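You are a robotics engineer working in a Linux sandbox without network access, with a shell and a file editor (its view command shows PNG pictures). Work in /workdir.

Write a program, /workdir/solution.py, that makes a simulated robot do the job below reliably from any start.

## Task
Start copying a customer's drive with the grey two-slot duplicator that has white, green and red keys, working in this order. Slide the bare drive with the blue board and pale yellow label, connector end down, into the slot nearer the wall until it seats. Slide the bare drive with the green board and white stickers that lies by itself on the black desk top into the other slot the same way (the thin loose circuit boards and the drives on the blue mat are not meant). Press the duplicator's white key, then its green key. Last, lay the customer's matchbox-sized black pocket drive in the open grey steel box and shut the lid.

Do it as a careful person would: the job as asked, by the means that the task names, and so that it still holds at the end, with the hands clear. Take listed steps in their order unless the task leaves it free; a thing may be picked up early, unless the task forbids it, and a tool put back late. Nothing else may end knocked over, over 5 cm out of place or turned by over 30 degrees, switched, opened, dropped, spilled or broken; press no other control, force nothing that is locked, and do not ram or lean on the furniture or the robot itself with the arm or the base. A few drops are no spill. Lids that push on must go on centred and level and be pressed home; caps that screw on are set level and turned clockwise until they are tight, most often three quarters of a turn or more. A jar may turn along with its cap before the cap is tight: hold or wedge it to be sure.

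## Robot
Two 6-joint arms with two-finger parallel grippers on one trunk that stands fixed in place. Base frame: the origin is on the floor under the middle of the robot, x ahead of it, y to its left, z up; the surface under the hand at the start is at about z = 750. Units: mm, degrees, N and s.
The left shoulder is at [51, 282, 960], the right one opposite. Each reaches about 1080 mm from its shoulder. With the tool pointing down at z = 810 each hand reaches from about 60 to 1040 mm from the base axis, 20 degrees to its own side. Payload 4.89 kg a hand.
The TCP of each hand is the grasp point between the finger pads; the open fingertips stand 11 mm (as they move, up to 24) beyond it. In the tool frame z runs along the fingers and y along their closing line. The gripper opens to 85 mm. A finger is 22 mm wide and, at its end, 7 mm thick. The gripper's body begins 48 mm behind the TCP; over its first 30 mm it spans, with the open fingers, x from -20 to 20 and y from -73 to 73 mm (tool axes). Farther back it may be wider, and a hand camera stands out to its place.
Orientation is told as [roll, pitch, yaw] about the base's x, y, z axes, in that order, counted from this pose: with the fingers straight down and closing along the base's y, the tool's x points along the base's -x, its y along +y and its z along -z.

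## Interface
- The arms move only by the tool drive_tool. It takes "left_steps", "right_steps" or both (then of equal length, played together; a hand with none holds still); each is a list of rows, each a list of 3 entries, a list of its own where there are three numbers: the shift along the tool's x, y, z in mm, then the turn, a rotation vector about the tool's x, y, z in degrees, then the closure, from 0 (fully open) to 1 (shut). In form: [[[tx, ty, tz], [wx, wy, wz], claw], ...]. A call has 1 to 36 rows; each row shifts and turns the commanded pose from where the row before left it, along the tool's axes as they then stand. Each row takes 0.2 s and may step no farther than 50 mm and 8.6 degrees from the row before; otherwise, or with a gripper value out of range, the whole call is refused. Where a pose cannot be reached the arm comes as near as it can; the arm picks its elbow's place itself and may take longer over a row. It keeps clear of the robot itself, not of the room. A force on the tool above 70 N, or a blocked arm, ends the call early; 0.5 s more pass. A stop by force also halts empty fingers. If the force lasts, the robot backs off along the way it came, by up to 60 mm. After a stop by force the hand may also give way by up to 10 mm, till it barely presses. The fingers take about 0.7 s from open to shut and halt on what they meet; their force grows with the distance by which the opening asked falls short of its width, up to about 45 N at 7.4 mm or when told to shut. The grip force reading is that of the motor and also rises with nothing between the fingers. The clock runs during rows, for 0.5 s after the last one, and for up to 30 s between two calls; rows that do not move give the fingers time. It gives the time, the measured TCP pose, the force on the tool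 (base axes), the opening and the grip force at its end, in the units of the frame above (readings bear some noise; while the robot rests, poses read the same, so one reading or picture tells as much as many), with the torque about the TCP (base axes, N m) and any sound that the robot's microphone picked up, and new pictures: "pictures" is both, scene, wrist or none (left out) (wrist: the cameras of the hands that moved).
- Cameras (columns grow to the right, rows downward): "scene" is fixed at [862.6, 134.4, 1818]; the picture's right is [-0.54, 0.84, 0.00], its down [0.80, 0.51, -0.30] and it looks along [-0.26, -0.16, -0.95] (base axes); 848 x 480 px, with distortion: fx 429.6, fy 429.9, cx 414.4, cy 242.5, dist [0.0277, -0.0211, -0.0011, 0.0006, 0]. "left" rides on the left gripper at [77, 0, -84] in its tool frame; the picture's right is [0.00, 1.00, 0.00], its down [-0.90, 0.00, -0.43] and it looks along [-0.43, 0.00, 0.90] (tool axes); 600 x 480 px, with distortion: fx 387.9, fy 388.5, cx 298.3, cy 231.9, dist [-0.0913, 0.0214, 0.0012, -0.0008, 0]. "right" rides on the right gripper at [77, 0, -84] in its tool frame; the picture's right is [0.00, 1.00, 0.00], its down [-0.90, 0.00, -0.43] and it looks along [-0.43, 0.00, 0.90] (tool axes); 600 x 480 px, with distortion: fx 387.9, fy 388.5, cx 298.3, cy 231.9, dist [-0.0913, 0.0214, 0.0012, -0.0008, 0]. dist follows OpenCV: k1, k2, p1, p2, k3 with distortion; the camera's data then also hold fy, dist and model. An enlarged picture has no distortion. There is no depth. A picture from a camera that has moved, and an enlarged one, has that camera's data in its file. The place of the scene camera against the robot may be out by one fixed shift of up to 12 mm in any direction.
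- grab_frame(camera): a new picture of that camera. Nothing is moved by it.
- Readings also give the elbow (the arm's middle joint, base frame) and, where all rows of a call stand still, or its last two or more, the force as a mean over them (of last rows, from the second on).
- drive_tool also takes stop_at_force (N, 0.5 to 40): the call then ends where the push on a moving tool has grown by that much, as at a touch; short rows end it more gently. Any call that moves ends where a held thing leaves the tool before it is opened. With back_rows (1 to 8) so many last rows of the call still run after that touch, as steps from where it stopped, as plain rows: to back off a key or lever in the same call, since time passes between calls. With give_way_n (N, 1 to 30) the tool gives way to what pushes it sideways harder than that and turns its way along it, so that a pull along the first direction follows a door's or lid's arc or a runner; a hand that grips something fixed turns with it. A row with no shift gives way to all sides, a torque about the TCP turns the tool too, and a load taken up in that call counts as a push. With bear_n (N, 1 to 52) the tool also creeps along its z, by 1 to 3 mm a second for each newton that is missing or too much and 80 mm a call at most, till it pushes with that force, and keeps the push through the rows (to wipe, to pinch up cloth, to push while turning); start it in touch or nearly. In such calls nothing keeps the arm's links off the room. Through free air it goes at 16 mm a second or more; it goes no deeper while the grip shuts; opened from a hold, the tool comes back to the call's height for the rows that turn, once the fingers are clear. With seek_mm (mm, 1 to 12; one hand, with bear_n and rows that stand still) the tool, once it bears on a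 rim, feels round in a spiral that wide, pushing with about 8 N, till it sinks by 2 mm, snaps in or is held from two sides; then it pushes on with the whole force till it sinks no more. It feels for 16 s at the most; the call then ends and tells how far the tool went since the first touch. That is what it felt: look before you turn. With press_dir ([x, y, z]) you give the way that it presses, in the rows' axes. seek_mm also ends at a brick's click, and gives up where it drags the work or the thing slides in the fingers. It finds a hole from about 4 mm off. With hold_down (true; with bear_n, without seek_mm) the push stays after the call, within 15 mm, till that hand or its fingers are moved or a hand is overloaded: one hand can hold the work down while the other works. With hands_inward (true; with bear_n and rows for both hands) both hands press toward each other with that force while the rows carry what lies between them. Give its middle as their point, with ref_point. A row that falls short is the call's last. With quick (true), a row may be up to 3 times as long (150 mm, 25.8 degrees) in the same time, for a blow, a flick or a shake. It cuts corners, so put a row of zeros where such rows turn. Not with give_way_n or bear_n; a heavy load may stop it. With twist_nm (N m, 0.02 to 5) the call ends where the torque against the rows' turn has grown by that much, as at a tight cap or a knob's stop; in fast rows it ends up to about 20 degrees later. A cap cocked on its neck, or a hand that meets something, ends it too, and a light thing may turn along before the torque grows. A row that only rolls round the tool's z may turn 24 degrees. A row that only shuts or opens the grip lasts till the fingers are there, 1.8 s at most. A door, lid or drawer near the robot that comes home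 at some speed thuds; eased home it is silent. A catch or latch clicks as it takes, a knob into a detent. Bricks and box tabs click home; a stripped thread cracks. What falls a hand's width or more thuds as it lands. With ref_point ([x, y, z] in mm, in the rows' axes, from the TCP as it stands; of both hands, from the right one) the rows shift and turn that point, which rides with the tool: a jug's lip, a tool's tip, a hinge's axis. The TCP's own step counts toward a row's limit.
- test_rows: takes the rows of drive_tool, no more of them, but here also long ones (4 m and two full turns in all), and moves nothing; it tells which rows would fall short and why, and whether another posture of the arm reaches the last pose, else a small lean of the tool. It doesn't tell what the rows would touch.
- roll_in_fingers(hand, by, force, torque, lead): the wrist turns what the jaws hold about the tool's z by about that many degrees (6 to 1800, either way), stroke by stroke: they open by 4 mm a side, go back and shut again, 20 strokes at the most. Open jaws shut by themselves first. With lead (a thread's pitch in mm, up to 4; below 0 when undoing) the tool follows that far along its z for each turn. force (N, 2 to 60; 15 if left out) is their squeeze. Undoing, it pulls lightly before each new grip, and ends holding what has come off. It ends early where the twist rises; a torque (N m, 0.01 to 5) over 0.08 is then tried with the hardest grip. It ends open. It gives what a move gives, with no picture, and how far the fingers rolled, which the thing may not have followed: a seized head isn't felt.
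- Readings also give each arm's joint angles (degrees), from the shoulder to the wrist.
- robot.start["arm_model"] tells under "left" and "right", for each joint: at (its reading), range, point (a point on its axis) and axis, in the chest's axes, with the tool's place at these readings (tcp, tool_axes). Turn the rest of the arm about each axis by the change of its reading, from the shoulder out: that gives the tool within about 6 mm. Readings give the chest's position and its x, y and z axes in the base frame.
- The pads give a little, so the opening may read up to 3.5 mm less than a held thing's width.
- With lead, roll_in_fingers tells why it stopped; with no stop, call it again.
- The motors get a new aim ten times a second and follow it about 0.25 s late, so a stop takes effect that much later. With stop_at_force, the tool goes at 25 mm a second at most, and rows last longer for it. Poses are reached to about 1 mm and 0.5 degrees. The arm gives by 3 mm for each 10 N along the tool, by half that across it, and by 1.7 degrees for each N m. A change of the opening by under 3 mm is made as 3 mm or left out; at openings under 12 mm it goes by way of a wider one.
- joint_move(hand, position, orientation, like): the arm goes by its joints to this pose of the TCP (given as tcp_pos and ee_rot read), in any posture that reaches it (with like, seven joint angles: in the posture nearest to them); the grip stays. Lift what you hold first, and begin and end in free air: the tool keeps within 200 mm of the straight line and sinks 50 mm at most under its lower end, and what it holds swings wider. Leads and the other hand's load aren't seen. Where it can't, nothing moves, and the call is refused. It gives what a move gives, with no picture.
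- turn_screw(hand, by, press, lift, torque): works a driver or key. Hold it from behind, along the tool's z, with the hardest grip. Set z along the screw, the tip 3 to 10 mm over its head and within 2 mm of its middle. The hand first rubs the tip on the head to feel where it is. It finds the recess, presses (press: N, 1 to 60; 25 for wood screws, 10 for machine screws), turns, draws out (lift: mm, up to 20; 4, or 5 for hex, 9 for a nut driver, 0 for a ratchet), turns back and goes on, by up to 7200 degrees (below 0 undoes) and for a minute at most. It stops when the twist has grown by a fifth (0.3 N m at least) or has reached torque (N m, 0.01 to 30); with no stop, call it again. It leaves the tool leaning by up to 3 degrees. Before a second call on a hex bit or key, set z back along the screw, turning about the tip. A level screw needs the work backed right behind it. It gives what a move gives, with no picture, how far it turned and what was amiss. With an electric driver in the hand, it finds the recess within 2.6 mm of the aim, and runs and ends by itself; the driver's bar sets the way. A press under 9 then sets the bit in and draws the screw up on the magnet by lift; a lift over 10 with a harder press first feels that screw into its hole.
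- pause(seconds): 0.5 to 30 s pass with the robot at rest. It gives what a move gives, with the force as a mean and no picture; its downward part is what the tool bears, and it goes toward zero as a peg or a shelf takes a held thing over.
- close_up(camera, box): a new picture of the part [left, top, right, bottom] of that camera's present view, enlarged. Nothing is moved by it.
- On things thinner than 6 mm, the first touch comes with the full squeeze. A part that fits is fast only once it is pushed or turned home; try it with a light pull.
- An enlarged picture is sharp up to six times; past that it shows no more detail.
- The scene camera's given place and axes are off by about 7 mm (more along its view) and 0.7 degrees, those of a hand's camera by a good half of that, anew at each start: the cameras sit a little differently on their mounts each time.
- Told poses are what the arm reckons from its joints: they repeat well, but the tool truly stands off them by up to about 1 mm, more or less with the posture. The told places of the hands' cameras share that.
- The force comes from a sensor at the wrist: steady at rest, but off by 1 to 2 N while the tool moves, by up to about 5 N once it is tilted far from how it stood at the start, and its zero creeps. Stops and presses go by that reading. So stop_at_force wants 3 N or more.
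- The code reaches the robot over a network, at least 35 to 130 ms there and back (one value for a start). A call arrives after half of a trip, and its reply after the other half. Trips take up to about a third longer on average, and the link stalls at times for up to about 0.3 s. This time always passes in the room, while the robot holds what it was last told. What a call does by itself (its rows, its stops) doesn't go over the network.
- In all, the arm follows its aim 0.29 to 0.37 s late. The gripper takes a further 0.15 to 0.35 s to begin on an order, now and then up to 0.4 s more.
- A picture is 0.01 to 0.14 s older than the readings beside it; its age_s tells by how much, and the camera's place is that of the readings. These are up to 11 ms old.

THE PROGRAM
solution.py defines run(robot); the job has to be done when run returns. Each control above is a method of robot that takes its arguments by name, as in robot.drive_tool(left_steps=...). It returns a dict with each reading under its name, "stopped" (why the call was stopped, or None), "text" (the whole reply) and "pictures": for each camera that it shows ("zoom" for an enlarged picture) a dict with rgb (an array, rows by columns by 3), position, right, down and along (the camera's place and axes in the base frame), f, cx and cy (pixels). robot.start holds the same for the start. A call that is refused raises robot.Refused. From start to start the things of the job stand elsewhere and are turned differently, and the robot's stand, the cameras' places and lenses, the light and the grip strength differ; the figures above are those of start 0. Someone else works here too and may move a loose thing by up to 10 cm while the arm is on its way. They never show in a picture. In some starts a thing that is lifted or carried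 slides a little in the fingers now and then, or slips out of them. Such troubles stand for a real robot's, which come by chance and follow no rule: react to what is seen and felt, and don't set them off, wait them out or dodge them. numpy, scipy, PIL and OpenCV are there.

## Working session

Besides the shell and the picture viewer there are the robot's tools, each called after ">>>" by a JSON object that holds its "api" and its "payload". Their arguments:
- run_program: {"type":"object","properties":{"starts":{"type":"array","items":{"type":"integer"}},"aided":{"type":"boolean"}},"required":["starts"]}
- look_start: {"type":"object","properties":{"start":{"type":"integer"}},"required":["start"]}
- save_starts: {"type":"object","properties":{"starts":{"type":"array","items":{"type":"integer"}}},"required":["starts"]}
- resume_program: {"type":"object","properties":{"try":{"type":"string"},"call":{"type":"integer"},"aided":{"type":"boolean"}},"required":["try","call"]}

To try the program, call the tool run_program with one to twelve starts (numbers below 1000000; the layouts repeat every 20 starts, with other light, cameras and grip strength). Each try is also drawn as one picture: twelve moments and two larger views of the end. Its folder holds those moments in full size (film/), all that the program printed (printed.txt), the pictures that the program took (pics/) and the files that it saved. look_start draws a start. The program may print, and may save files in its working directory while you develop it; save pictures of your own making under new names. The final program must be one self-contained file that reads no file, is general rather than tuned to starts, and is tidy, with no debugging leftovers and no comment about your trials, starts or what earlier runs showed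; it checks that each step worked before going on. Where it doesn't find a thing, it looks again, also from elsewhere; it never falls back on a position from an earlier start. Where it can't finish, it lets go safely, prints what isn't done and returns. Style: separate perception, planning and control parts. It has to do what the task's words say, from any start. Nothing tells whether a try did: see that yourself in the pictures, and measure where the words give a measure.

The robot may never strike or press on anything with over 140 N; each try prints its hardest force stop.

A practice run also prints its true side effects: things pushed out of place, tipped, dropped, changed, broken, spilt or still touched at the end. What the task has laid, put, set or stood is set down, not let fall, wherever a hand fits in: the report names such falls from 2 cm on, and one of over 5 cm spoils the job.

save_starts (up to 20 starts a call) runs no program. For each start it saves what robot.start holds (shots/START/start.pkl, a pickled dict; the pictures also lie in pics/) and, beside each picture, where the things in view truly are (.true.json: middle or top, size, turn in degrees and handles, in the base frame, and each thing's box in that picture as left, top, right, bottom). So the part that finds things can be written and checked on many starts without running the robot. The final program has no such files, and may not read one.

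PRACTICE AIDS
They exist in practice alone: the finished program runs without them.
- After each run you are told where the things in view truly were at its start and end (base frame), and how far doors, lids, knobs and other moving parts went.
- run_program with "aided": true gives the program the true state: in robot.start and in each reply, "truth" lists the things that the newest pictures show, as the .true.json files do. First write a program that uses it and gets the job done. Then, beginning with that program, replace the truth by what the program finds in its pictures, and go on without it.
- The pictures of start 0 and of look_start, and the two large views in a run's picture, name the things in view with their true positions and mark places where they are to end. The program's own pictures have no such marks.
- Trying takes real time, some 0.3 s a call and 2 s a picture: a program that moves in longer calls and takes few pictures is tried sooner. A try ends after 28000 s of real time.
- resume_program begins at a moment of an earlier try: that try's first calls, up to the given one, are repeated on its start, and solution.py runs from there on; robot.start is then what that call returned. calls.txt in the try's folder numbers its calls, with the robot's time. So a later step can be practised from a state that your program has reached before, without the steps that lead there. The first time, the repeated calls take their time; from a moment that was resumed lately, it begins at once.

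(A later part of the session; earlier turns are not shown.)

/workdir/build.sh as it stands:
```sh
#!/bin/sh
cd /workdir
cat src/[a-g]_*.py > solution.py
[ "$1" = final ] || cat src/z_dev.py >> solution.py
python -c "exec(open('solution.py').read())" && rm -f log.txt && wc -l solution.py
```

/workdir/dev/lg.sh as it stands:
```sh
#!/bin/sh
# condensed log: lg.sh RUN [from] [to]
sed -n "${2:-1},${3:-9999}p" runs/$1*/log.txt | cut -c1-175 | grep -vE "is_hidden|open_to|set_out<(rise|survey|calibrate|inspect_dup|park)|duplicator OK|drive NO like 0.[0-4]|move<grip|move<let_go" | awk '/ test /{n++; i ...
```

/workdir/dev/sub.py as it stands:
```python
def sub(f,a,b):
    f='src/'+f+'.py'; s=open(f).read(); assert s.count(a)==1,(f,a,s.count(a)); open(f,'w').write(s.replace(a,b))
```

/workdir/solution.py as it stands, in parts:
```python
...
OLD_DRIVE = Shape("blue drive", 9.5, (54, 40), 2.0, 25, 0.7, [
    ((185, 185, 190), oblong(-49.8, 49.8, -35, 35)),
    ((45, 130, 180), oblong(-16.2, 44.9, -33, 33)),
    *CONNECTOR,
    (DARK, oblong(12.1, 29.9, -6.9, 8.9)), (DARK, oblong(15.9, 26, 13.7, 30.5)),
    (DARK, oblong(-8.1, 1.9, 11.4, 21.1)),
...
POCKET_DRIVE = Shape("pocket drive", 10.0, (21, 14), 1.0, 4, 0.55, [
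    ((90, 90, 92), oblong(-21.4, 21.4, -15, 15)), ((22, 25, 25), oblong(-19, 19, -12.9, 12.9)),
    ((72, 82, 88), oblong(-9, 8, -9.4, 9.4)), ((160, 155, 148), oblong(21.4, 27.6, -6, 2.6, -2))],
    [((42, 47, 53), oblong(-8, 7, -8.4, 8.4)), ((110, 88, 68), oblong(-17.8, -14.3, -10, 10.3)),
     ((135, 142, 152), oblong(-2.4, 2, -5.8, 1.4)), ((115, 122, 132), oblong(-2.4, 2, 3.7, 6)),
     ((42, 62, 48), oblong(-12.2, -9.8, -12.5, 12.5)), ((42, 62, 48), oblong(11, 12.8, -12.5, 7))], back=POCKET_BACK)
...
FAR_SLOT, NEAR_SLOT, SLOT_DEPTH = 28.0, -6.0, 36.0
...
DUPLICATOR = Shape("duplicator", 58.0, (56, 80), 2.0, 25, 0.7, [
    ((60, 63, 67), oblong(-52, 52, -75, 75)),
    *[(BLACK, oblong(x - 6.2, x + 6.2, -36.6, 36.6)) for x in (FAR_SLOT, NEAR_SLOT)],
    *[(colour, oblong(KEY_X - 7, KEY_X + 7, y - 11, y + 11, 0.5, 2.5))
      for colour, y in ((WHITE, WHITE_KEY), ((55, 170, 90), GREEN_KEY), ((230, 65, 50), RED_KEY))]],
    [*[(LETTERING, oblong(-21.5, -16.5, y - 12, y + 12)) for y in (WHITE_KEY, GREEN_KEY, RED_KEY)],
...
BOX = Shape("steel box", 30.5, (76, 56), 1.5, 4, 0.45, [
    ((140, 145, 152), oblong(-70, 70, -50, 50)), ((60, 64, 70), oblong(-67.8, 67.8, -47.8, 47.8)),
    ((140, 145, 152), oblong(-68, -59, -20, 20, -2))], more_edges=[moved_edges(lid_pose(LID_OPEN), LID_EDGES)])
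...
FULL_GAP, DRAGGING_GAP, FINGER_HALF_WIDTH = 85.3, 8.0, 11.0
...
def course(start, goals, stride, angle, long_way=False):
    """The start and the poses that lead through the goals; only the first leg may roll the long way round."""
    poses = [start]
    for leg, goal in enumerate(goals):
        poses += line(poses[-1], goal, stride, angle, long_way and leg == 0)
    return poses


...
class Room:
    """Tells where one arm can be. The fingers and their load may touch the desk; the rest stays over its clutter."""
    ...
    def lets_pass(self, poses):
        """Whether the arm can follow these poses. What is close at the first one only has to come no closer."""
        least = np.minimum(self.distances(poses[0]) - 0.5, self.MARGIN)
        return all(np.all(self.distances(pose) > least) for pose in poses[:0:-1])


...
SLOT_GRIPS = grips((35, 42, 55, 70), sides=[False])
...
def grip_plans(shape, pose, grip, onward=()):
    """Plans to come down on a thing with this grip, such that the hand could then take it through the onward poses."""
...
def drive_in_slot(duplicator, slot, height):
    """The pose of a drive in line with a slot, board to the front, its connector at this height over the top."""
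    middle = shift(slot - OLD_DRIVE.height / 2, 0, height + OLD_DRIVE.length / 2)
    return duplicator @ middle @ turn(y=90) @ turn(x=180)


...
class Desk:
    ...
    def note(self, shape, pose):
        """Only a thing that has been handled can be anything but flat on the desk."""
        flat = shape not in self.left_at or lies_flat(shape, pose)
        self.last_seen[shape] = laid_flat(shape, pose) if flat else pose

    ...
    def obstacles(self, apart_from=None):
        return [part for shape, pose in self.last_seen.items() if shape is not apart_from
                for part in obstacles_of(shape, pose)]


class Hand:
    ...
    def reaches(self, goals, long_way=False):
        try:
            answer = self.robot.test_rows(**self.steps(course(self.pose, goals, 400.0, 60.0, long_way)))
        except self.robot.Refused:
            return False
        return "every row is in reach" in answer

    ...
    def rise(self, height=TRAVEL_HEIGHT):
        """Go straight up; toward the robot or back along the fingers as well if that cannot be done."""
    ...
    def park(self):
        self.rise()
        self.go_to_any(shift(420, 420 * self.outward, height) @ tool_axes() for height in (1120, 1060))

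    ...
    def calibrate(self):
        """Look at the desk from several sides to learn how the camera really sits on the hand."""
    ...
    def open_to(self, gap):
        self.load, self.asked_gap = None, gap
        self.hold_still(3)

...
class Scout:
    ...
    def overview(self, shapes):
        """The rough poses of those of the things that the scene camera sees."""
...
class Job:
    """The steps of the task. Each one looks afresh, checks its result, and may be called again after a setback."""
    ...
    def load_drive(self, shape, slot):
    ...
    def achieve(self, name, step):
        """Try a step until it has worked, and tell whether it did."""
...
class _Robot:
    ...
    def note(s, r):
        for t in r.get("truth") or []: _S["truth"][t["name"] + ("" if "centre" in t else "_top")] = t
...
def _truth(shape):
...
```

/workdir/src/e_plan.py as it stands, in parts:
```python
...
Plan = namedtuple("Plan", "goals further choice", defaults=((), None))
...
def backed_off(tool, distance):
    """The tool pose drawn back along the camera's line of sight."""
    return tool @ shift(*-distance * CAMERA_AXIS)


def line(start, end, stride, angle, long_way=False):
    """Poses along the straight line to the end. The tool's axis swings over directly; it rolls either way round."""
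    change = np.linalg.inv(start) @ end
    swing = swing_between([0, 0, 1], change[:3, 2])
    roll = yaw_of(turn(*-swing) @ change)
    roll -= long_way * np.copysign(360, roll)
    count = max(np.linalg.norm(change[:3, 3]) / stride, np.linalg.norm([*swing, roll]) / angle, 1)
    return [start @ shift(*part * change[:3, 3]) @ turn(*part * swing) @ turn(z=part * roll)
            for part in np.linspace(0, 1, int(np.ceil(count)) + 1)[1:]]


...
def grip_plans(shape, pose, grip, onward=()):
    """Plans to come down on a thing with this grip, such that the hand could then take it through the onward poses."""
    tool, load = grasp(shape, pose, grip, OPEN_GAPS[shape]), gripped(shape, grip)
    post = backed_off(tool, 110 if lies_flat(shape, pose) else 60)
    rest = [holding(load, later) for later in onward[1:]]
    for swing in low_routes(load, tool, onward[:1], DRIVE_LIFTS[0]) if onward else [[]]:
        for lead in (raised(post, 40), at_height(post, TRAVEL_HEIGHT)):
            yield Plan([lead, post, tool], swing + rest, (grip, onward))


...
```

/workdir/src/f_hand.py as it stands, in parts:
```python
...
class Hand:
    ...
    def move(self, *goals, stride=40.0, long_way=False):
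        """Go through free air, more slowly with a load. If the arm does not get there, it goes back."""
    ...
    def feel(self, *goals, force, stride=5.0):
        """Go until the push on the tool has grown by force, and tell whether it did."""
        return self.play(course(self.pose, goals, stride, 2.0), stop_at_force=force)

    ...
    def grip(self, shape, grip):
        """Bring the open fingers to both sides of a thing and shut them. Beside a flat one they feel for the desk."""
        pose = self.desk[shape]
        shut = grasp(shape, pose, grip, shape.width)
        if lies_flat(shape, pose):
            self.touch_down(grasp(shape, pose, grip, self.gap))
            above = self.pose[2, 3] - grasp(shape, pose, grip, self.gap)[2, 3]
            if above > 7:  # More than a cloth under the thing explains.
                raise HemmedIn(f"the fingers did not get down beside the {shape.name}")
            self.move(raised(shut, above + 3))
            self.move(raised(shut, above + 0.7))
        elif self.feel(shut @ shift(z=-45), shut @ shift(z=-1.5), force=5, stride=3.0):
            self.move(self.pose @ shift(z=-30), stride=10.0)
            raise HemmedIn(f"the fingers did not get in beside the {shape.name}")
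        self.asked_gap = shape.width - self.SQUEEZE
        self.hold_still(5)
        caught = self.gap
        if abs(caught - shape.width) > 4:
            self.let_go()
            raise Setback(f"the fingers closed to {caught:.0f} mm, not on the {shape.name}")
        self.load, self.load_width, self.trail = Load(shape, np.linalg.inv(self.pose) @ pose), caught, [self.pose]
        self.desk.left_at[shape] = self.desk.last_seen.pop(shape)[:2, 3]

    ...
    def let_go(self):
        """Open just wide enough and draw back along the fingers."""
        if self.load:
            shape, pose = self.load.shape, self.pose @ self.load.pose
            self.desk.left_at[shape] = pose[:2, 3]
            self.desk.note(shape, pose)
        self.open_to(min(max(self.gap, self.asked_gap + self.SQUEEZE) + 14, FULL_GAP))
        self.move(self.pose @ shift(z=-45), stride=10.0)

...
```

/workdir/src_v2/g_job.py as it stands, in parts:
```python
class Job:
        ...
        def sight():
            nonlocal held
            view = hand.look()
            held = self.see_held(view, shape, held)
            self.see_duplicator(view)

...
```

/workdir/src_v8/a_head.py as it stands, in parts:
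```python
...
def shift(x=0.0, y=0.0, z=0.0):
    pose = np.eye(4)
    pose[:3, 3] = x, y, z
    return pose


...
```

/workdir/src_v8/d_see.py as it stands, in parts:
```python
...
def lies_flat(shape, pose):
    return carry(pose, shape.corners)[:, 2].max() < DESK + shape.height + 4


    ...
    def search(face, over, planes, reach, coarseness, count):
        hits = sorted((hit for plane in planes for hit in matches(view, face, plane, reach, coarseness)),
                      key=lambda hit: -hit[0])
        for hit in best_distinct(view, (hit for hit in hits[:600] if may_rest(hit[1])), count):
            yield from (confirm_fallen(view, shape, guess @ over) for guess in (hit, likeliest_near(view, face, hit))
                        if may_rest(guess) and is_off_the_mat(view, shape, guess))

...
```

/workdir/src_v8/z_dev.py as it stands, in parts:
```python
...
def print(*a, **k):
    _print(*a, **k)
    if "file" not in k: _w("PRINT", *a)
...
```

```bash
cd /workdir && dev/lg.sh 053_start815 | sed -n '/DROP/,$p' | head -40 | cut -c1-170; echo ------; dev/lg.sh 053_start808 | sed -n '/slipped/,$p' | head -60 | cut -c1-170; echo -----;  dev/lg.sh 053_start800 | sed -n '/DROP/,$p' | head -75 | cut -c1-170
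```

```text
DROP blue drive fetch_drive 15 of 16
#76 t145 l move<fetch_drive<load_drive n18 [1031.2   51.4  884.5] [ -0.1 -55.7   0.2] F [-1.  -1.2 -0.9] gap 60.1 0.1 
#77 t147 l give_up_load<move<fetch_drive n4 [1031.2   51.4  884.6] [ -0.1 -55.7   0.2] F [-1.1 -1.1 -1. ] gap 60.1 0.0 
PRINT Setback while trying to blue: the blue drive slipped out of the fingers
#93 test row 2, 3 (row 2: joint 3 at its end (1 is at the shoulder); short by 94.0 mm and 3
   ...24 tests
PRINT Setback while trying to blue: the blue drive was not found
#154 test row 2, 3 (row 2: joint 3 at its end (1 is at the shoulder); short by 94.0 mm and 3
   ...24 tests
PRINT Setback while trying to blue: the blue drive was not found
#215 test row 2, 3 (row 2: joint 3 at its end (1 is at the shoulder); short by 95.0 mm and 3
   ...24 tests
PRINT Setback while trying to blue: the blue drive was not found
#276 test row 2, 3 (row 2: joint 3 at its end (1 is at the shoulder); short by 93.0 mm and 3
   ...24 tests
PRINT Setback while trying to blue: the blue drive was not found
#337 test row 2, 3 (row 2: joint 3 at its end (1 is at the shoulder); short by 94.0 mm and 3
   ...24 tests
PRINT Setback while trying to blue: the blue drive was not found
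#398 test row 2, 3 (row 2: joint 3 at its end (1 is at the shoulder); short by 95.0 mm and 3
   ...24 tests
PRINT Setback while trying to blue: the blue drive was not found
     read_display -> STANDBY
PRINT left ['blue'] STANDBY
------
PRINT Setback while trying to blue: the blue drive slipped out of the fingers
    p16 blue drive OK like 0.89 sup 0.98 shown 1.00 mid [926.5  96.4 784.3] X [-45.8  -0.1 -34.5] Z [-34.5  -0.8  45.8] true ([927.0, 97.0, 783.0], -90.0, 36)
#71 t133 l move<set_out<take n7 [898.   95.4 851.9] [ 0.6 -1.9  0.2] F [0.1 0.  0.8] gap 81.2 0.1 
    p17 blue drive OK like 0.83 sup 0.92 shown 1.00 mid [927.2  96.6 783.9] X [-46.5  -0.1 -33.5] Z [-33.5  -0.1  46.5] true ([927.0, 97.0, 783.0], -90.0, 36)
     blue drive Grip(tilt=35, roll=180, from_back=False)
#73 t137 l feel<grip<_grip n25 [921.7  97.2 847.3] [ 0.1 -1.   0.2] F [-0.7 -0.4  0.4] gap 81.2 0.1  left hand out of reach, approached as far as the arm can: row 10 (row
#74 t139 l grip<_grip<take n5 [921.7  97.2 847.2] [ 0.1 -1.   0.2] F [-0.6 -0.2  0.1] gap 60.5 0.0 
PRINT Setback while trying to blue: the left arm did not get through
#78 test row 1 (row 1: joint 3 at its end (1 is at the shoulder); short by 134.0 mm and 0.0
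   ...2 tests
    p19 blue drive OK like 0.89 sup 0.94 shown 1.00 mid [926.9  96.2 783.7] X [-45.5  -0.  -34.8] Z [-34.8   0.   45.5] true ([927.0, 97.0, 783.0], -90.0, 36)
#92 t160 l move<set_out<take n6 [898.8  97.1 851. ] [ 0.2 -2.4  0. ] F [-0.1  0.  -0.7] gap 81.2 0.1 
    p20 blue drive OK like 0.83 sup 0.92 shown 1.00 mid [927.2  96.3 783.9] X [-46.5  -0.  -33.5] Z [-33.5  -0.1  46.5] true ([927.0, 97.0, 783.0], -90.0, 36)
     blue drive Grip(tilt=35, roll=180, from_back=False)
#94 t164 l feel<grip<_grip n25 [922.3  95.8 847.9] [-0.1 -1.1  0. ] F [-0.3 -0.1  0.3] gap 81.2 0.1  left hand out of reach, approached as far as the arm can: row 10 (row
#95 t166 l grip<_grip<take n5 [922.3  95.9 847.8] [-0.1 -1.1  0. ] F [-0.3  0.   0.2] gap 60.5 0.1 
PRINT Setback while trying to blue: the left arm did not get through
#99 test row 1 (row 1: joint 3 at its end (1 is at the shoulder); short by 133.0 mm and 0.0
   ...2 tests
    p22 blue drive OK like 0.89 sup 0.98 shown 1.00 mid [927.1  96.2 783.3] X [-46.4  -0.1 -33.7] Z [-33.7  -0.1  46.4] true ([927.0, 97.0, 783.0], -90.0, 36)
#112 test row 1 (row 1: joint 3 at its end (1 is at the shoulder); short by 16.0 mm and 1.0 
   ...13 tests
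#127 t194 l move<set_out<take n25 [912.4  95.3 848.6] [  0.1  35.7 179.8] F [0.6 0.6 1. ] gap 81.2 0.1 
    p23 blue drive NO like 0.62 sup 0.16 shown 1.00 mid [924.4  97.9 755. ] X [-57.3  -1.8   0. ] Z [ 0.   0.  57.3] true ([927.0, 97.0, 783.0], -90.0, 36)
     blue drive Grip(tilt=0, roll=0, from_back=False)
#129 t201 l feel<grip<_grip n25 [918.6  96.1 794.8] [   0.3   36.7 -179.6] F [0.5 0.8 1. ] gap 81.2 0.0 
#130 t203 l grip<_grip<take n5 [918.4  96.  795. ] [  -0.3   37.1 -179.9] F [0.4 0.5 1.4] gap 69.5 29.5 
#131 t204 l move<take<rearrange n2 [918.7  96.3 806.3] [  -0.2   37.  -179.9] F [ 0.3  1.1 -0.5] gap 69.5 29.8 
#133 t212 l move<set_out<swing_drive n36 [854.2  99.4 795. ] [-0.3  1.4 -4.9] F [-0.6 -0.2 -0.9] gap 69.5 29.7 
#134 t213 l move<set_out<swing_drive n1 [854.6 100.2 794.1] [-0.8  0.5  0.1] F [ 0.   0.  -0.6] gap 69.5 29.7 
    p24 blue drive OK like 0.83 sup 0.77 shown 0.88 mid [855.4  99.5 780.7] X [57.3  0.   0. ] Z [-0.   0.3 57.3] true ([855.0, 100.0, 780.0], 90.0, 0)
     slid [ 0.7 -0.   0.3  0.  -0.1 -0. ]
#136 t216 l feel<touch_down<set_down n3 [853.9  99.  783.5] [-0.4  0.2  0.1] F [-0.1 -0.2 -0.3] gap 69.5 29.6 
#137 t220 l feel<touch_down<set_down n26 [854.2  98.6 769.1] [-0.4  0.7  0.3] F [-0.1 -0.7  0.9] M [ 5. -5.  2.] gap 69.5 29.8 STOP in row 18 (left hand): the force on th
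#143 test row 4, 5, 6, 7, 8, 9, 10, 11, 12, 13 (row 4: joint 6 at its end (1 is at the shoul
#145 t232 l move<set_out<take n24 [828.5  97.2 875.5] [  -0.3   35.1 -179.6] F [-0.2  0.8  1.1] gap 81.2 0.0 
    p25 blue drive OK like 0.89 sup 0.93 shown 1.00 err [ 0.4 -0.5  0.5 -0.   0.   0.4]
#147 t234 l move<take<fetch_drive n2 [839.2  98.1 801.3] [   0.1   35.2 -179.7] F [0.1 1.  1.2] gap 81.2 0.0 
    p26 blue drive OK like 0.77 sup 0.93 shown 1.00 err [ 0.5 -0.4  0.4  0.  -0.1  0.3]
     blue drive Grip(tilt=35, roll=180, from_back=False)
#149 t238 l feel<touch_down<grip n6 [846.   99.  774.5] [   0.1   35.2 -179.7] F [0.5 0.3 1.7] gap 81.2 0.1 
#150 t241 l feel<touch_down<grip n18 [845.6  98.4 766.6] [   0.    34.6 -179.7] F [0.5 0.2 1.8] M [-5. 12. -1.] gap 81.2 0.3 STOP in row 13 (left hand): the force on the 
#153 t245 l grip<_grip<take n5 [844.   98.2 770.8] [   0.    34.6 -179.8] F [0.5 0.5 1.1] gap 69.5 30.5 
#154 t246 l move<take<fetch_drive n3 [843.3  97.5 782.9] [   0.    34.6 -179.7] F [ 0.1  0.8 -0.7] gap 69.5 29.9 
#156 t254 l move<set_out<swing_drive n36 [840.   99.2 825.5] [ 0.4  0.3 -4.9] F [-0.4 -0.1 -0.6] gap 69.5 30.2 
#157 t255 l move<set_out<swing_drive n1 [842.3 100.  826.4] [-0.2 -0.5  0.2] F [-0.8 -0.5 -0.8] gap 69.5 30.3 
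    p27 blue drive OK like 0.70 sup 0.87 shown 0.84 mid [843.1  99.7 807.6] X [-46.9  -0.3 -32.8] Z [-32.8  -0.   46.9] true ([843.0, 100.0, 807.0], -90.0, 35)
     slid [-0.6 -0.2  0.5 -0.1 -0.1 -0.1]
#159 t260 l move<fetch_drive<load_drive n16 [1030.8   99.2  884.3] [  0.5 -55.6  -0.4] F [ 0.7  1.1 -0.2] gap 69.5 30.1 
    p28 blue drive OK like 0.76 sup 0.80 shown 0.85 mid [1047.6   99.7  875.1] X [ -0.    0.3 -57.3] Z [-57.3  -0.1   0. ] true ([1047.0, 100.0, 874.0], -90.0, 90)
     slid [-0.7 -0.3 -1.1  0.  -0.1 -0. ]
#161 t262 l move<enter_slot<load_drive n1 [1031.9   99.2  874.7] [  0.  -55.9   0.1] F [0.8 1.7 0.4] gap 69.5 30.3 
#162 t263 l move<enter_slot<load_drive n1 [1030.7   99.6  872. ] [ -0.2 -55.1   0.2] F [1.2 1.4 0.4] gap 69.5 30.2 
#163 t265 l feel<enter_slot<load_drive n15 [1030.7   99.7  868.6] [  0.  -55.3   0.1] F [1.1 1.8 2.1] M [-16.  20. -20.] gap 69.5 29.9 STOP in row 8 (left hand): the forc
#164 t266 l move<enter_slot<load_drive n3 [1030.8   99.8  880.3] [  0.  -55.3   0.1] F [0.8 1.8 0.1] gap 69.5 30.3 
    p29 blue drive OK like 0.76 sup 0.85 shown 0.85 mid [1047.2   99.7  871.2] X [ -1.   -0.  -57.3] Z [-57.3  -0.    1. ] true ([1047.0, 100.0, 870.0], -90.0, 90)
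     slid [ 0.   0.4  0.3  0.2 -0.7  0. ]
#166 t268 l move<enter_slot<load_drive n1 [1031.7   98.9  874.4] [ -0.4 -56.6   0.4] F [0.2 1.7 0.2] gap 69.5 29.8 
#167 t269 l move<enter_slot<load_drive n1 [1031.6  100.3  872.2] [  0.2 -56.1   0.4] F [0.4 1.1 0.2] gap 69.5 29.9 
#168 t273 l feel<enter_slot<load_drive n15 [1030.6  100.2  858.1] [  0.9 -56.4  -0.7] F [0.4 1.3 0.1] gap 69.5 30.1 
-----
DROP green drive fetch_drive 9 of 15
#100 t186 l move<fetch_drive<load_drive n14 [956.5  49.8 885.3] [ -0.8 -55.1   1.2] F [-0.4  1.   0.2] gap 60.0 0.0 
#101 t188 l give_up_load<move<fetch_drive n4 [956.6  49.8 885.3] [ -0.8 -55.1   1.2] F [-0.3  1.1  0.1] gap 60.0 0.0 
PRINT Setback while trying to green: the green drive slipped out of the fingers
    p22 green drive NO like -0.02 sup 0.14 shown 0.59 mid [1016.    52.6  825.8] X [ -1.6  -0.1 -57.3] Z [-57.3  -0.1   1.6] true ([899.0, -70.0, 755.0], -1.0, 180)
    p23 drive cover OK like 0.95 sup 1.00 shown 1.00 mid [898.5 -69.2 757.1] X [ 1.3 57.3 -0.1] Z [  0.1  -0.1 -57.3] true ([899.0, -70.0, 755.0], -1.0, 180)
#116 test row 2, 3, 4, 5, 6, 7 (row 2: joint 3 at its end (1 is at the shoulder); short by 1
   ...128 tests
    p24 drive cover OK like 0.94 sup 0.80 shown 1.00 mid [898.5 -70.1 756.7] X [ 1.3 57.3  0. ] Z [  0.    0.  -57.3] true ([899.0, -70.0, 755.0], -1.0, 180)
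#248 test row 1, 2, 3, 4, 5, 6 (row 1: joint 3 at its end (1 is at the shoulder); short by 9
   ...10 tests
#259 t244 l move<set_out<drag_free n6 [900.3 -70.2 850. ] [  0.1 -20.1  -0.3] F [-0.5  0.7 -0.3] gap 8.4 0.0 
#260 t245 l feel<touch_down<drag n3 [900.  -70.2 836.9] [  0.1 -20.1  -0.3] F [-0.1  1.2  0.6] gap 8.4 0.0 
#261 t253 l feel<touch_down<drag n36 [901.3 -70.9 803.5] [  0.1 -20.1  -0.3] F [-0.3  0.7  0.4] gap 8.4 0.1 
#262 t258 l feel<touch_down<drag n22 [901.3 -70.5 786.1] [  0.1 -20.1  -0.3] F [-0.5  0.8  0.9] M [-15. -15.  -5.] gap 8.4 0.1 STOP in row 22 (left hand): the force on th
#263 t260 l drag<drag_free<rearrange n6 [902.7 -70.7 786.2] [  0.1 -20.2  -0.3] F [-1.8  1.1  5. ] gap 8.4 0.1 
#264 t264 l drag<drag_free<rearrange n14 [882.1 -37.2 786. ] [ -0.4 -20.1   0.3] F [ 1.6 -2.2  7.9] gap 8.4 0.0 
#265 t266 l drag<drag_free<rearrange n4 [881.5 -35.9 815.3] [ -0.1 -19.8   0.3] F [-0.6  0.7 -0.5] gap 8.4 0.0 
PRINT Setback while trying to green: the left hand has no way to its goal
    p25 green drive NO like -0.05 sup 0.17 shown 0.32 mid [1016.    53.   835.9] X [ -1.    0.1 -57.3] Z [-57.3  -0.1   1. ] true ([879.0, -37.0, 755.0], -1.0, 180)
    p26 drive cover OK like 0.95 sup 0.98 shown 1.00 mid [879.  -37.4 757.1] X [ 1.3 57.3  0. ] Z [  0.1   0.  -57.3] true ([879.0, -37.0, 755.0], -1.0, 180)
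#278 test row 1, 2, 3, 4, 5, 6 (row 1: joint 3 at its end (1 is at the shoulder); short by 1
   ...160 tests
    p27 drive cover OK like 0.95 sup 0.92 shown 1.00 mid [878.8 -37.4 756.8] X [ 1.2 57.3  0. ] Z [  0.    0.  -57.3] true ([879.0, -37.0, 755.0], -1.0, 180)
#442 test row 1, 2, 3, 5 (row 1: joint 3 at its end (1 is at the shoulder); short by 47.0 mm
   ...10 tests
#453 t324 l move<set_out<drag_free n6 [881.2 -37.3 847. ] [  0.  -20.    0.1] F [-0.6  0.4  0.7] gap 8.4 0.1 
#454 t326 l feel<touch_down<drag n3 [880.7 -38.  834.3] [  0.  -20.    0.1] F [-0.3  1.2  0. ] gap 8.4 0.1 
#455 t334 l feel<touch_down<drag n36 [881.1 -37.6 800.1] [  0.  -20.    0.1] F [-0.7  0.9  0.1] gap 8.4 0.0 
#456 t338 l feel<touch_down<drag n22 [881.6 -38.  786.4] [  0.  -20.    0.1] F [-0.2  0.5  1. ] M [-13. -10.  -2.] gap 8.4 0.0 STOP in row 19 (left hand): the force on th
#457 t340 l drag<drag_free<rearrange n6 [882.8 -38.2 786.3] [  0.  -20.    0.1] F [-2.   0.6  4.7] gap 7.9 0.1 
#458 t344 l drag<drag_free<rearrange n14 [882.1   1.3 786.4] [ -0.3 -20.4  -0.3] F [ 0.6 -1.8  5.5] gap 8.4 0.0 
#459 t346 l drag<drag_free<rearrange n4 [882.1   2.7 817.2] [  0.  -20.   -0.4] F [-0.8  0.8  0.1] gap 8.4 0.1 
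PRINT Setback while trying to green: the left hand has no way to its goal
    p28 green drive NO like -0.05 sup 0.20 shown 0.32 mid [1016.5   52.8  836. ] X [ -1.6   0.1 -57.3] Z [-57.3  -0.1   1.6] true ([879.0, 2.0, 755.0], -2.0, 180)
    p29 drive cover OK like 0.94 sup 0.81 shown 0.92 mid [879.    1.3 756.5] X [ 1.8 57.3  0. ] Z [  0.    0.  -57.3] true ([879.0, 2.0, 755.0], -2.0, 180)
#472 test row 1, 2, 3, 4, 5, 6, 7, 8 (row 1: joint 3 at its end (1 is at the shoulder); shor
   ...48 tests
#521 t374 l move<set_out<take n13 [877.9  27.1 820.1] [  1.   -0.5 -92.2] F [-0.4  0.   0.2] gap 80.8 0.1 
    p30 drive cover OK like 0.94 sup 0.99 shown 1.00 mid [879.9   3.  756.5] X [ 1.8 57.3 -0. ] Z [  0.   -0.  -57.3] true ([879.0, 2.0, 755.0], -2.0, 180)
#523 t377 l move<take<rearrange n1 [880.6  18.1 794.7] [ -0.1   0.1 -91.8] F [-0.4  0.6  0.2] gap 80.8 0.2 
    p31 drive cover OK like 0.92 sup 0.99 shown 1.00 mid [879.8   2.6 756. ] X [ 1.8 57.3 -0.1] Z [  0.   -0.1 -57.3] true ([879.0, 2.0, 755.0], -2.0, 180)
     green drive Grip(tilt=0, roll=180, from_back=True)
#525 t381 l feel<touch_down<grip n6 [879.9   2.8 770.9] [  0.1  -0.2 -91.8] F [0. 0. 0.] gap 80.8 0.1 
#526 t384 l feel<touch_down<grip n19 [880.2   2.5 762.5] [  0.2  -0.1 -91.8] F [0.3 0.6 1.1] M [-9. -2.  0.] gap 80.8 0.7 STOP in row 13 (left hand): the force on the too
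#529 t388 l grip<_grip<take n5 [880.3   3.2 767.3] [  0.2  -0.1 -91.8] F [-0.4  0.3  0.5] gap 69.6 27.3 
#530 t389 l move<take<rearrange n3 [880.6   3.4 779.5] [  0.2  -0.1 -91.8] F [-0.6  0.  -1. ] gap 69.6 27.2 
#532 t394 l move<set_out<swing_drive n19 [856.5  48.5 791.9] [   0.2   -0.3 -179.7] F [-0.2  0.2 -1.1] gap 69.6 27.1 
    p32 drive cover OK like 0.83 sup 0.98 shown 0.85 mid [854.2  48.1 780.5] X [57.3  0.   0.9] Z [  0.9  -0.1 -57.3] true ([853.0, 49.0, 779.0], -90.0, 180)
     slid [-1.5  0.7 -1.  -0.1  1.   0.3]
#534 t397 l feel<touch_down<set_down n3 [857.8  49.7 780.7] [   0.2   -0.9 -179.7] F [-0.5  0.7 -0.9] gap 69.6 27.1 
#535 t401 l feel<touch_down<set_down n25 [858.   49.4 768.1] [  -0.2   -1.  -179.5] F [-0.7  0.1  0. ] M [  0. -10.   2.] gap 69.6 27.3 STOP in row 18 (left hand): the fo
#538 test row 1 (row 1: joint 3 at its end (1 is at the shoulder); short by 22.0 mm and 0.0 
   ...2 tests
#545 t412 l move<set_out<take n7 [806.1  49.2 870.9] [ -0.4  44.9 179.9] F [-0.9  1.3  0. ] gap 81.1 0.0 
    p33 drive cover OK like 0.93 sup 0.99 shown 1.00 mid [856.   50.  757.1] X [57.3  0.6 -0. ] Z [ -0.   -0.  -57.3] true ([855.0, 50.0, 755.0], -90.0, 180)
#547 t415 l move<take<rearrange n2 [831.7  49.9 800.3] [   0.6   45.  -178.9] F [0.3 0.9 0.6] gap 81.1 0.0 
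    p34 drive cover OK like 0.86 sup 0.95 shown 1.00 mid [856.   49.6 756.2] X [57.3  0.5  0. ] Z [  0.    0.  -57.3] true ([855.0, 50.0, 755.0], -90.0, 180)
     green drive Grip(tilt=45, roll=180, from_back=True)
#549 t419 l feel<touch_down<grip n6 [844.   49.1 774.6] [  -0.4   44.9 -179.6] F [-0.7  0.9  0.1] gap 81.1 0.1 
#550 t422 l feel<touch_down<grip n18 [844.1  49.  767.3] [   0.    45.  -179.8] F [-0.5  1.4  1.5] M [-21.  -4. -11.] gap 81.1 0.7 STOP in row 12 (left hand): the force o
#553 t426 l grip<_grip<take n5 [840.3  49.3 770.5] [  -0.1   45.  -179.8] F [-0.5  1.2  0. ] gap 69.6 26.4 
#554 t427 l move<take<rearrange n3 [840.2  49.3 782.3] [  -0.1   44.9 -179.8] F [-0.7  1.2 -1.2] gap 69.6 26.0 
#556 t436 l move<set_out<swing_drive n36 [838.2  50.7 841. ] [  1.3 -42.2  -5.5] F [-0.8  1.2 -0.7] gap 69.6 26.0 
#557 t437 l move<set_out<swing_drive n1 [839.6  49.2 841.3] [  0.2 -45.5   0. ] F [-0.5  1.  -1. ] gap 69.6 25.7 
    p35 drive cover OK like 0.80 sup 0.98 shown 0.76 mid [856.3  49.4 826.6] X [ -0.1  -0.1 -57.3] Z [57.3  0.3 -0.1] true ([855.0, 50.0, 825.0], 90.0, 90)
     slid [-1.1  0.3  0.8 -0.2  0.4 -0. ]
#559 t439 l feel<touch_down<set_down n3 [839.   50.1 828.8] [  0.2 -45.3  -0.1] F [-0.4  0.6 -0.8] gap 69.6 26.1 
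#560 t443 l feel<touch_down<set_down n25 [839.   49.  815.5] [  0.5 -45.5  -0.3] F [-0.5  0.9  0.9] M [-12.  -5. -10.] gap 69.6 25.8 STOP in row 18 (left hand): the force
#566 test row 3, 4, 5, 6, 7, 8, 15, 16 (row 3: joint 3 at its end (1 is at the shoulder); sh
   ...48 tests
#616 t464 l move<set_out<take n25 [881.2  49.3 893.9] [  -0.2    0.  -180. ] F [-0.4  0.4 -0.2] gap 81.1 0.0 
     green drive Grip(tilt=90, roll=180, from_back=False)
#617 t470 l feel<grip<_grip n24 [856.5  48.6 845.1] [  -0.2    0.  -179.4] F [0.2 0.1 0.2] gap 81.1 0.0 
#618 t472 l grip<_grip<take n5 [856.5  48.6 845.2] [  -0.2    0.  -179.4] F [-0.   0.1  0.5] gap 70.0 25.8 
```

```bash
cd /workdir && ls runs/053_start815/pics | grep png | sed -n 18,36p | tr '\n' ' '; python - <<'E'
import cv2,numpy as np,glob,os
fs=sorted(glob.glob('runs/053_start815/pics/*.png'),key=lambda f:int(os.path.basename(f).split('_')[0]))
fs=[f for f in fs if int(os.path.basename(f).split('_')[0])>76][:6]
ims=[]
for f in fs:
    im=cv2.resize(cv2.imread(f),(600,480));cv2.putText(im,os.path.basename(f),(5,20),0,.7,(0,255,255),2);ims.append(im)
cv2.imwrite('pics/a.png',np.vstack([np.hstack(ims[i:i+3]) for i in range(0,6,3)]))
E
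```

```text
067_left.png 078_left.png 080_left.png 092_left.png 103_left.png 108_left.png 112_left.png 140_zoom.png 141_zoom.png 142_zoom.png 146_left.png 150_left.png 154_left.png 158_left.png 162_left.png 166_left.png 170_left.png 174_left.png 179_left.png 
```

View /workdir/pics/a.png

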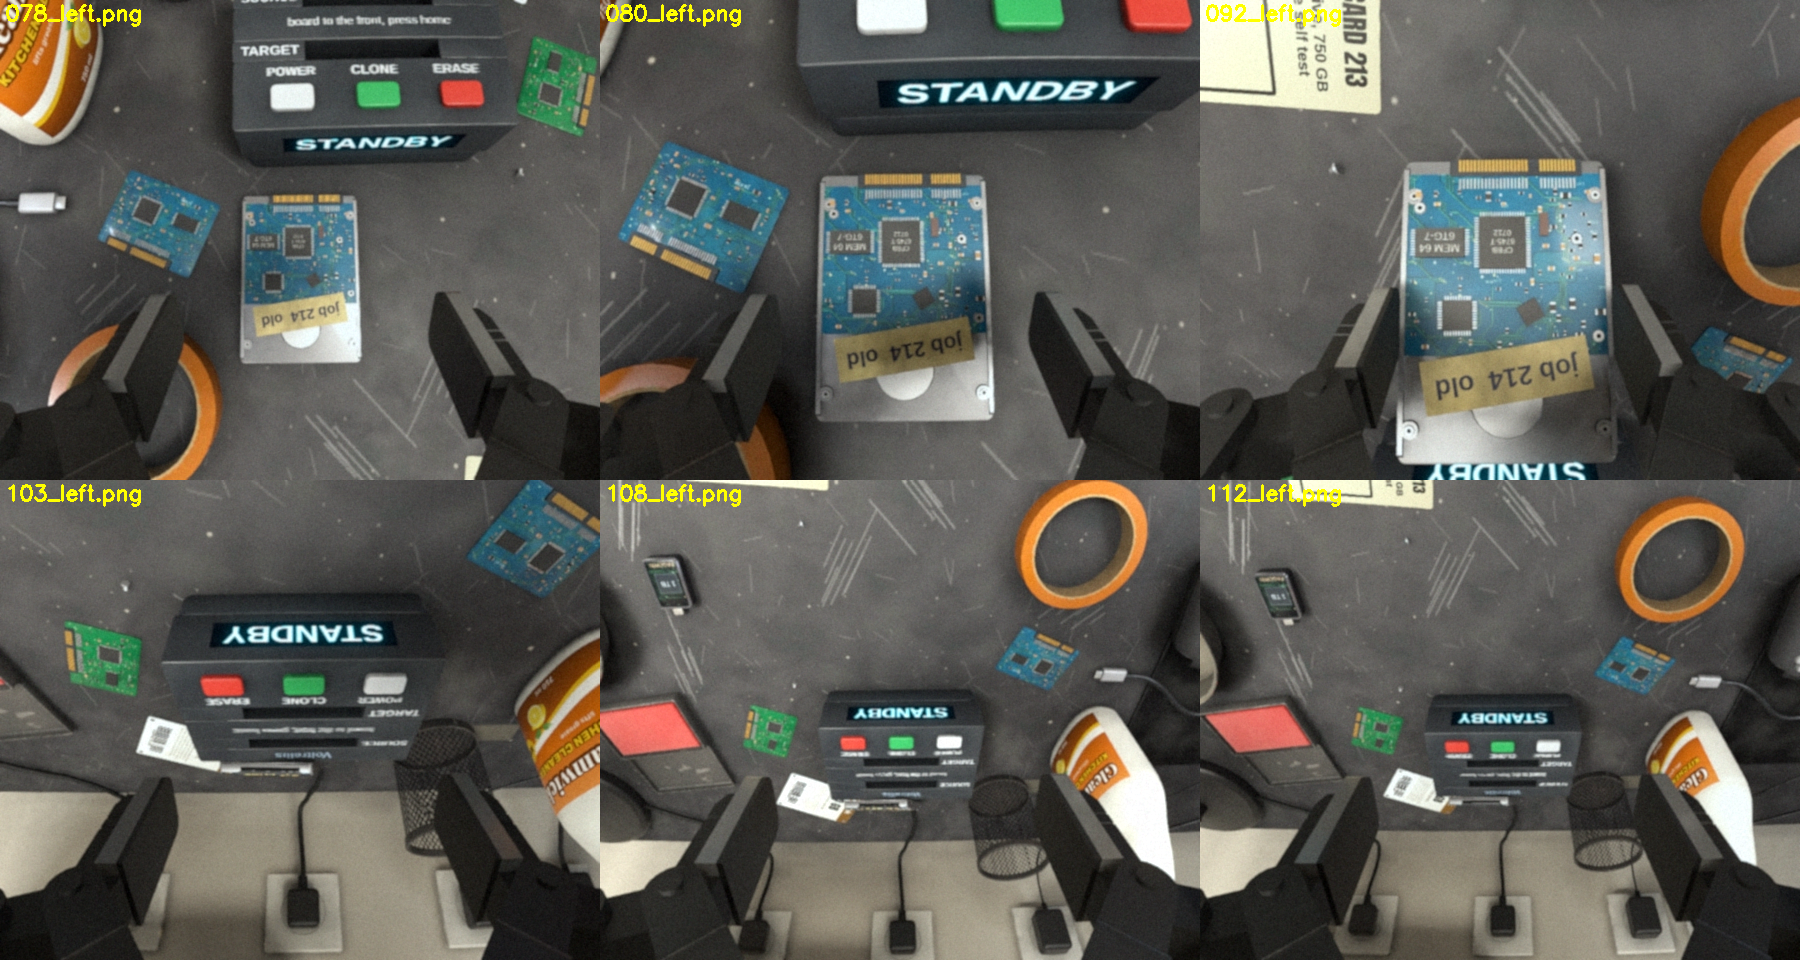

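```bash
cd /workdir && python - <<'E'
import glob,re,collections
seen=set();C=collections.Counter()
for f in sorted(glob.glob('runs/*/log.txt')):
    L=open(f).read().split('\n')
    for i,l in enumerate(L):
        if 'give_up_load<' in l and 'feel<' not in l.split()[3][:5] and 'let_go' not in l and i>2:
            if any(x.startswith('DROP') for x in L[i-3:i]): continue
            prev=[x for x in L[i-3:i] if x.startswith('#')][-1]
            key=(f.split('start')[1].split('/')[0],prev.split()[3])
            if key in seen: continue
            seen.add(key);m=re.search(r'\[([^\]]*)\]',prev).group(1).split()
            print(f[5:17],prev.split()[1],prev.split()[2],prev.split()[3],prev.split()[4],m)
E
python - <<'E'
import os;os.chdir('/workdir')
exec(open('dev/sub.py').read())
sub('e_plan','''    post = backed_off(tool, 110 if lies_flat(shape, pose) else 60)
''','''    post, *approach = [backed_off(tool, 110)] if lies_flat(shape, pose) else [backed_off(tool, 60), drawn_back(tool)]
''')
sub('e_plan','''Plan([lead, post, tool], swing''','''Plan([lead, post, *approach, tool], swing''')
sub('e_plan','''def line(start, end''','''def drawn_back(tool):
    """The tool pose drawn back along the fingers until they are clear of what was between them."""
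    return tool @ shift(z=-45)


def line(start, end''')
sub('e_plan','''"""The tool pose drawn back along the camera's line of sight."""''','''"""The tool pose moved back along the camera's line of sight."""''')
sub('f_hand','''self.feel(shut @ shift(z=-45), shut''','''self.feel(drawn_back(shut), shut''')
sub('f_hand','''self.move(self.pose @ shift(z=-45), stride=10.0)''','''self.move(drawn_back(self.pose), stride=10.0)''')
E
awk 'length>120' src/[a-g]*.py; grep -n "give_up_load\|slipped" runs/053_start808/log.txt | head -3; sed -n 60,72p runs/053_start808/calls.txt
```

```text
027_start105 t203 l move<set_out<swing_drive n36 ['745.6', '66.6', '810.2']
027_start112 t177 l move<set_out<swing_drive n36 ['835.9', '50.4', '827.1']
027_start114 t209 l move<fetch_drive<load_drive n14 ['996.7', '51.3', '883.4']
027_start114 t210 l give_up_load<move<fetch_drive n4 ['996.7', '51.3', '883.2']
027_start116 t362 r move<set_out<stow_pocket_drive n31 ['704.5', '-134.9', '823.1']
037_start300 t127 l move<set_out<swing_drive n36 ['843.9', '41.8', '812.4']
037_start303 t201 l move<fetch_drive<load_drive n16 ['890.9', '50.6', '883.']
037_start307 t119 l move<set_out<swing_drive n36 ['834.3', '47.4', '799.6']
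037_start319 t120 l move<set_out<swing_drive n36 ['839.9', '143.3', '801.1']
037_start319 t244 l move<fetch_drive<load_drive n15 ['869.5', '148.5', '857.9']
038_start331 t307 r move<set_out<stow_pocket_drive n31 ['451.6', '-45.2', '821.1']
039_start303 t698 l move<set_out<swing_drive n25 ['850.1', '76.8', '795.9']
040_start205 t110 l move<set_out<swing_drive n36 ['816.4', '42.7', '808.6']
044_start607 t122 l move<set_out<swing_drive n36 ['821.4', '49.4', '801.']
044_start607 t324 l move<fetch_drive<load_drive n14 ['865.4', '58.8', '888.6']
053_start803 t179 l move<set_out<swing_drive n36 ['681.7', '87.8', '856.8']
053_start804 t175 l move<set_out<swing_drive n36 ['837.6', '53.1', '827.']
053_start808 t113 l move<fetch_drive<load_drive n16 ['889.1', '99.8', '882.2']
48:#56 t114 l give_up_load<move<fetch_drive n4 [889.1  99.8 882.2] [  0.3 -49.6  -0.4] F [0.9 1.4 0.6] gap 60.5 0.0 
49:#57 t116 l open_to<let_go<give_up_load n3 [889.1  99.8 882.2] [  0.3 -49.6  -0.4] F [0.9 1.4 0.6] gap 84.4 0.0 
50:#58 t118 l move<let_go<give_up_load n5 [855.3 100.  910.8] [  0.3 -49.6  -0.4] F [0.5 1.4 0.6] gap 84.4 0.0 
60 118.8 s drive_tool
61 118.8 s test_rows
62 120.7 s drive_tool
63 121.6 s drive_tool
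64 122.4 s test_rows
65 123.7 s drive_tool
66 123.7 s test_rows
67 125.6 s drive_tool
68 126.5 s drive_tool
69 130.9 s drive_tool
70 131.1 s test_rows
71 133.2 s drive_tool
72 134.0 s drive_tool
```

```bash
cd /workdir && ./build.sh; cat >> solution.py <<'E'

def _run(robot):
    job = Job(robot)
    def prep():
        job.left.asked_gap = FULL_GAP
        job.left.rise(); job.left.park()
        job.desk.last_seen.update(job.scout.overview([DUPLICATOR, POCKET_DRIVE, BOX])); job.left.calibrate()
        job.desk.last_seen.setdefault(DUPLICATOR, _truth(DUPLICATOR))
        job.desk.left_at[OLD_DRIVE] = np.array([920., 100.])
    job.achieve("prep", prep)
    job.ATTEMPTS = 3
    print("blue", job.achieve("blue", lambda: job.load_drive(OLD_DRIVE, FAR_SLOT)))
E
```

```text
1848 solution.py
```

>>> {"api": "resume_program", "payload": {"try": "053_start808", "call": 62, "aided": true}}

```text
start 808: the program ran to its end; ended at 263 s after 79 calls; force stops 0; side effects: none; picture: runs/054_start808/film.png
truly, at the start (base frame, mm): old customer drive middle [850.0, 100.0, 755.0], turned 90.0 degrees; duplicator's source bay top [1048.0, 100.0, 772.0], turned -90.0 degrees; new blank drive middle [690.0, 140.0, 755.0], turned 90.0 degrees; duplicator's target bay top [1014.0, 100.0, 772.0], turned -90.0 degrees; duplicator power key middle [985.0, 144.0, 809.0], slid to -0.0 (shut 0.0, open 2.0); duplicator clone key middle [985.0, 100.0, 809.0], slid to -0.0 (shut 0.0, open 2.0); small pocket drive middle [854.0, -90.0, 755.0], turned -90.0 degrees; steel drive box top [365.0, -55.0, 753.0], turned -73.0 degrees; steel box lid middle [449.0, -30.0, 854.0], turned to 110.0 degrees (shut 0.0, open 110.0); box lock screw middle [463.0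, -31.0, 898.0], turned to -0.0 degrees (shut 0.0, open 90.0); folded blue wiping cloth middle [590.0, -85.0, 753.0], its own corners [[503.0, -21.0, 751.0], [503.0, -28.0, 753.0], [507.0, -26.0, 754.0], [511.0, -23.0, 756.0]], 27% lying open; kitchen scale tare button middle [533.0, -349.0, 769.0], slid to -0.0 (shut 0.0, open 2.0); kitchen scale middle [625.0, -305.0, 759.0], turned -97.0 degrees; black adapter plug middle [545.0, 294.0, 754.0], turned -160.0 degrees; marker pen middle [525.0, 140.0, 759.0], turned -84.0 degrees; black rubber bumper middle [620.0, 230.0, 753.0], turned -60.0 degrees
truly, at the end (base frame, mm): old customer drive middle [1047.0, 100.0, 822.0], turned -90.0 degrees; duplicator's source bay top [1048.0, 100.0, 772.0], turned -90.0 degrees; new blank drive middle [690.0, 140.0, 755.0], turned 90.0 degrees; duplicator's target bay top [1014.0, 100.0, 772.0], turned -90.0 degrees; duplicator power key middle [985.0, 144.0, 809.0], slid to -0.0 (shut 0.0, open 2.0); duplicator clone key middle [985.0, 100.0, 809.0], slid to -0.0 (shut 0.0, open 2.0); small pocket drive middle [854.0, -90.0, 755.0], turned -90.0 degrees; steel drive box top [365.0, -55.0, 753.0], turned -73.0 degrees; steel box lid middle [449.0, -30.0, 854.0], turned to 110.0 degrees (shut 0.0, open 110.0); duplicator erase key middle [985.0, 56.0, 809.0], slid to -0.0 (shut 0.0, open 2.0); drive duplicator middle [1020.0, 100.0, 779.0], turned -90.0 degrees; stray screw middle [960.0, -5.0, 752.0], turned -15.0 degrees; loose blue drive board middle [935.0, 232.0, 751.0], turned -114.0 degrees; loose green drive board middle [1025.0, -45.0, 751.0], turned -22.0 degrees; amber tape roll middle [825.0, 240.0, 759.0], turned -90.0 degrees; spray bottle middle [1040.0, 308.0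, 885.0], turned -10.0 degrees
truly, parts that move: duplicator power key slides from 0 (shut) to 2 (open) mm: -0 at the start, -0 to -0 on the way, -0 at the end; duplicator clone key slides from 0 (shut) to 2 (open) mm: -0 at the start, -0 to -0 on the way, -0 at the end; steel box lid turns from 0 (shut) to 110 (open) degrees: 110 at the start, 110 to 110 on the way, 110 at the end; box lock screw turns from 0 (shut) to 90 (open) degrees: -0 at the start, -0 to -0 on the way, -0 at the end; kitchen scale tare button slides from 0 (shut) to 2 (open) mm: -0 at the start, -0 to -0 on the way, -0 at the end; mouse menu button slides from 0 (shut) to 1 (open) mm: -0 at the start, -0 to -0 on the way, -0 at the end; mouse main button slides from 0 (shut) to 1 (open) mm: -0 at the start, -0 to -0 on the way, -0 at the end; mouse wheel turns from 0 (shut) to 360 (open) degrees: 0 at the start, 0 to 0 on the way, 0 at the end
Setback while trying to blue: the left arm did not get through
blue True
```

```bash
cd /workdir && dev/lg.sh 054 | sed -n 4,22p | cut -c1-170
```

```text
    p12 blue drive OK like 0.89 sup 0.98 shown 1.00 mid [926.5  96.1 783.7] X [-45.8  -0.1 -34.4] Z [-34.4   0.3  45.8] true ([927.0, 97.0, 783.0], -90.0, 36)
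#37 t198 l move<set_out<take n6 [899.   96.8 852.5] [-0.8 -2.   0.2] F [ 0.1 -0.5  0.1] gap 81.2 0.2 
    p13 blue drive OK like 0.83 sup 0.93 shown 1.00 mid [927.   96.4 783.6] X [-46.4  -0.  -33.6] Z [-33.6  -0.2  46.4] true ([927.0, 97.0, 783.0], -90.0, 36)
     blue drive Grip(tilt=35, roll=180, from_back=False)
#39 t202 l feel<grip<_grip n25 [921.7  97.2 847.7] [ 0.1 -1.   0.2] F [-0.5 -0.1  0.4] gap 81.2 0.2  left hand out of reach, approached as far as the arm can: row 10 (row
#40 t204 l grip<_grip<take n5 [921.7  97.3 847.7] [ 0.1 -1.   0.2] F [-0.3 -0.1  0.3] gap 60.5 0.1 
PRINT Setback while trying to blue: the left arm did not get through
#44 test row 1 (row 1: joint 3 at its end (1 is at the shoulder); short by 133.0 mm and 0.0
   ...2 tests
    p15 blue drive OK like 0.89 sup 0.98 shown 1.00 mid [926.9  96.4 783.5] X [-45.8  -0.2 -34.4] Z [-34.4  -0.2  45.8] true ([927.0, 97.0, 783.0], -90.0, 36)
#58 t225 l move<set_out<take n6 [899.1  96.5 851.7] [ 0.1 -1.8  0.3] F [ 0.  -0.2  0.7] gap 81.2 0.0 
    p16 blue drive OK like 0.83 sup 0.93 shown 1.00 mid [927.   96.5 783.6] X [-46.4  -0.  -33.7] Z [-33.7   0.1  46.4] true ([927.0, 97.0, 783.0], -90.0, 36)
     blue drive Grip(tilt=35, roll=180, from_back=False)
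#60 t232 l feel<grip<_grip n25 [927.8  96.4 804.2] [-0.1 -1.4 -0.2] F [-0.6  0.2  0.3] gap 81.2 0.0 
#61 t234 l grip<_grip<take n5 [927.6  96.4 804.2] [-0.1 -1.4 -0.2] F [-0.4 -0.1  0.5] gap 69.5 29.6 
#62 t236 l move<take<fetch_drive n3 [926.9  96.8 816.2] [-0.1 -1.3 -0.2] F [-0.3 -0.3 -1.1] gap 69.5 28.7 
#64 t238 l move<set_out<swing_drive n7 [845.   98.3 827.8] [ 0.1 -0.4  0.3] F [ 0.2 -0.1 -0.5] gap 69.5 29.3 
    p17 blue drive OK like 0.70 sup 0.86 shown 0.92 mid [843.5  98.5 807.6] X [-46.9  -0.3 -32.9] Z [-32.9  -0.5  46.9] true ([843.0, 99.0, 807.0], -90.0, 35)
     slid [-0.   0.3  0.4 -0.2  0.1  0. ]
```

```bash
cd /workdir && python - <<'E'
exec(open('dev/sub.py').read())
sub('e_plan','''    post, *approach = [backed_off(tool, 110)] if lies_flat(shape, pose) else [backed_off(tool, 60), drawn_back(tool)]
''','''    post = backed_off(tool, 110 if lies_flat(shape, pose) else 60)
    approach = [] if lies_flat(shape, pose) else [drawn_back(tool, margin=10)]
''')
sub('e_plan','''def drawn_back(tool):''','''def drawn_back(tool, margin=0.0):''')
sub('e_plan','''    return tool @ shift(z=-45)
''','''    return tool @ shift(z=-45 - margin)
''')
E
./build.sh; cat >> solution.py <<'E'

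def _run(robot):
    job = Job(robot)
    def prep():
        job.left.asked_gap = FULL_GAP
        job.left.rise(); job.left.park()
        job.desk.last_seen.update(job.scout.overview([DUPLICATOR, POCKET_DRIVE, BOX])); job.left.calibrate()
        job.desk.last_seen.setdefault(DUPLICATOR, _truth(DUPLICATOR))
        job.desk.left_at[OLD_DRIVE] = np.array([920., 100.])
    job.achieve("prep", prep)
    job.ATTEMPTS = 3
    print("blue", job.achieve("blue", lambda: job.load_drive(OLD_DRIVE, FAR_SLOT)))
    for s, sl in ((OLD_DRIVE, FAR_SLOT),):
        for h in (-30, -10):
            job.desk.note(s, drive_in_slot(job.desk.duplicator, sl, h)); hand = job.left; hand.open_to(81)
            room = Room(job.desk.obstacles(), 1, 81)
            print(h, [(g.tilt, room.lets_pass(course(hand.pose, p.goals, 15., 10.)), hand.reaches(p.goals)) for g in SLOT_GRIPS for p in grip_plans(s, job.desk[s], g)])
E
```

```text
1849 solution.py
```

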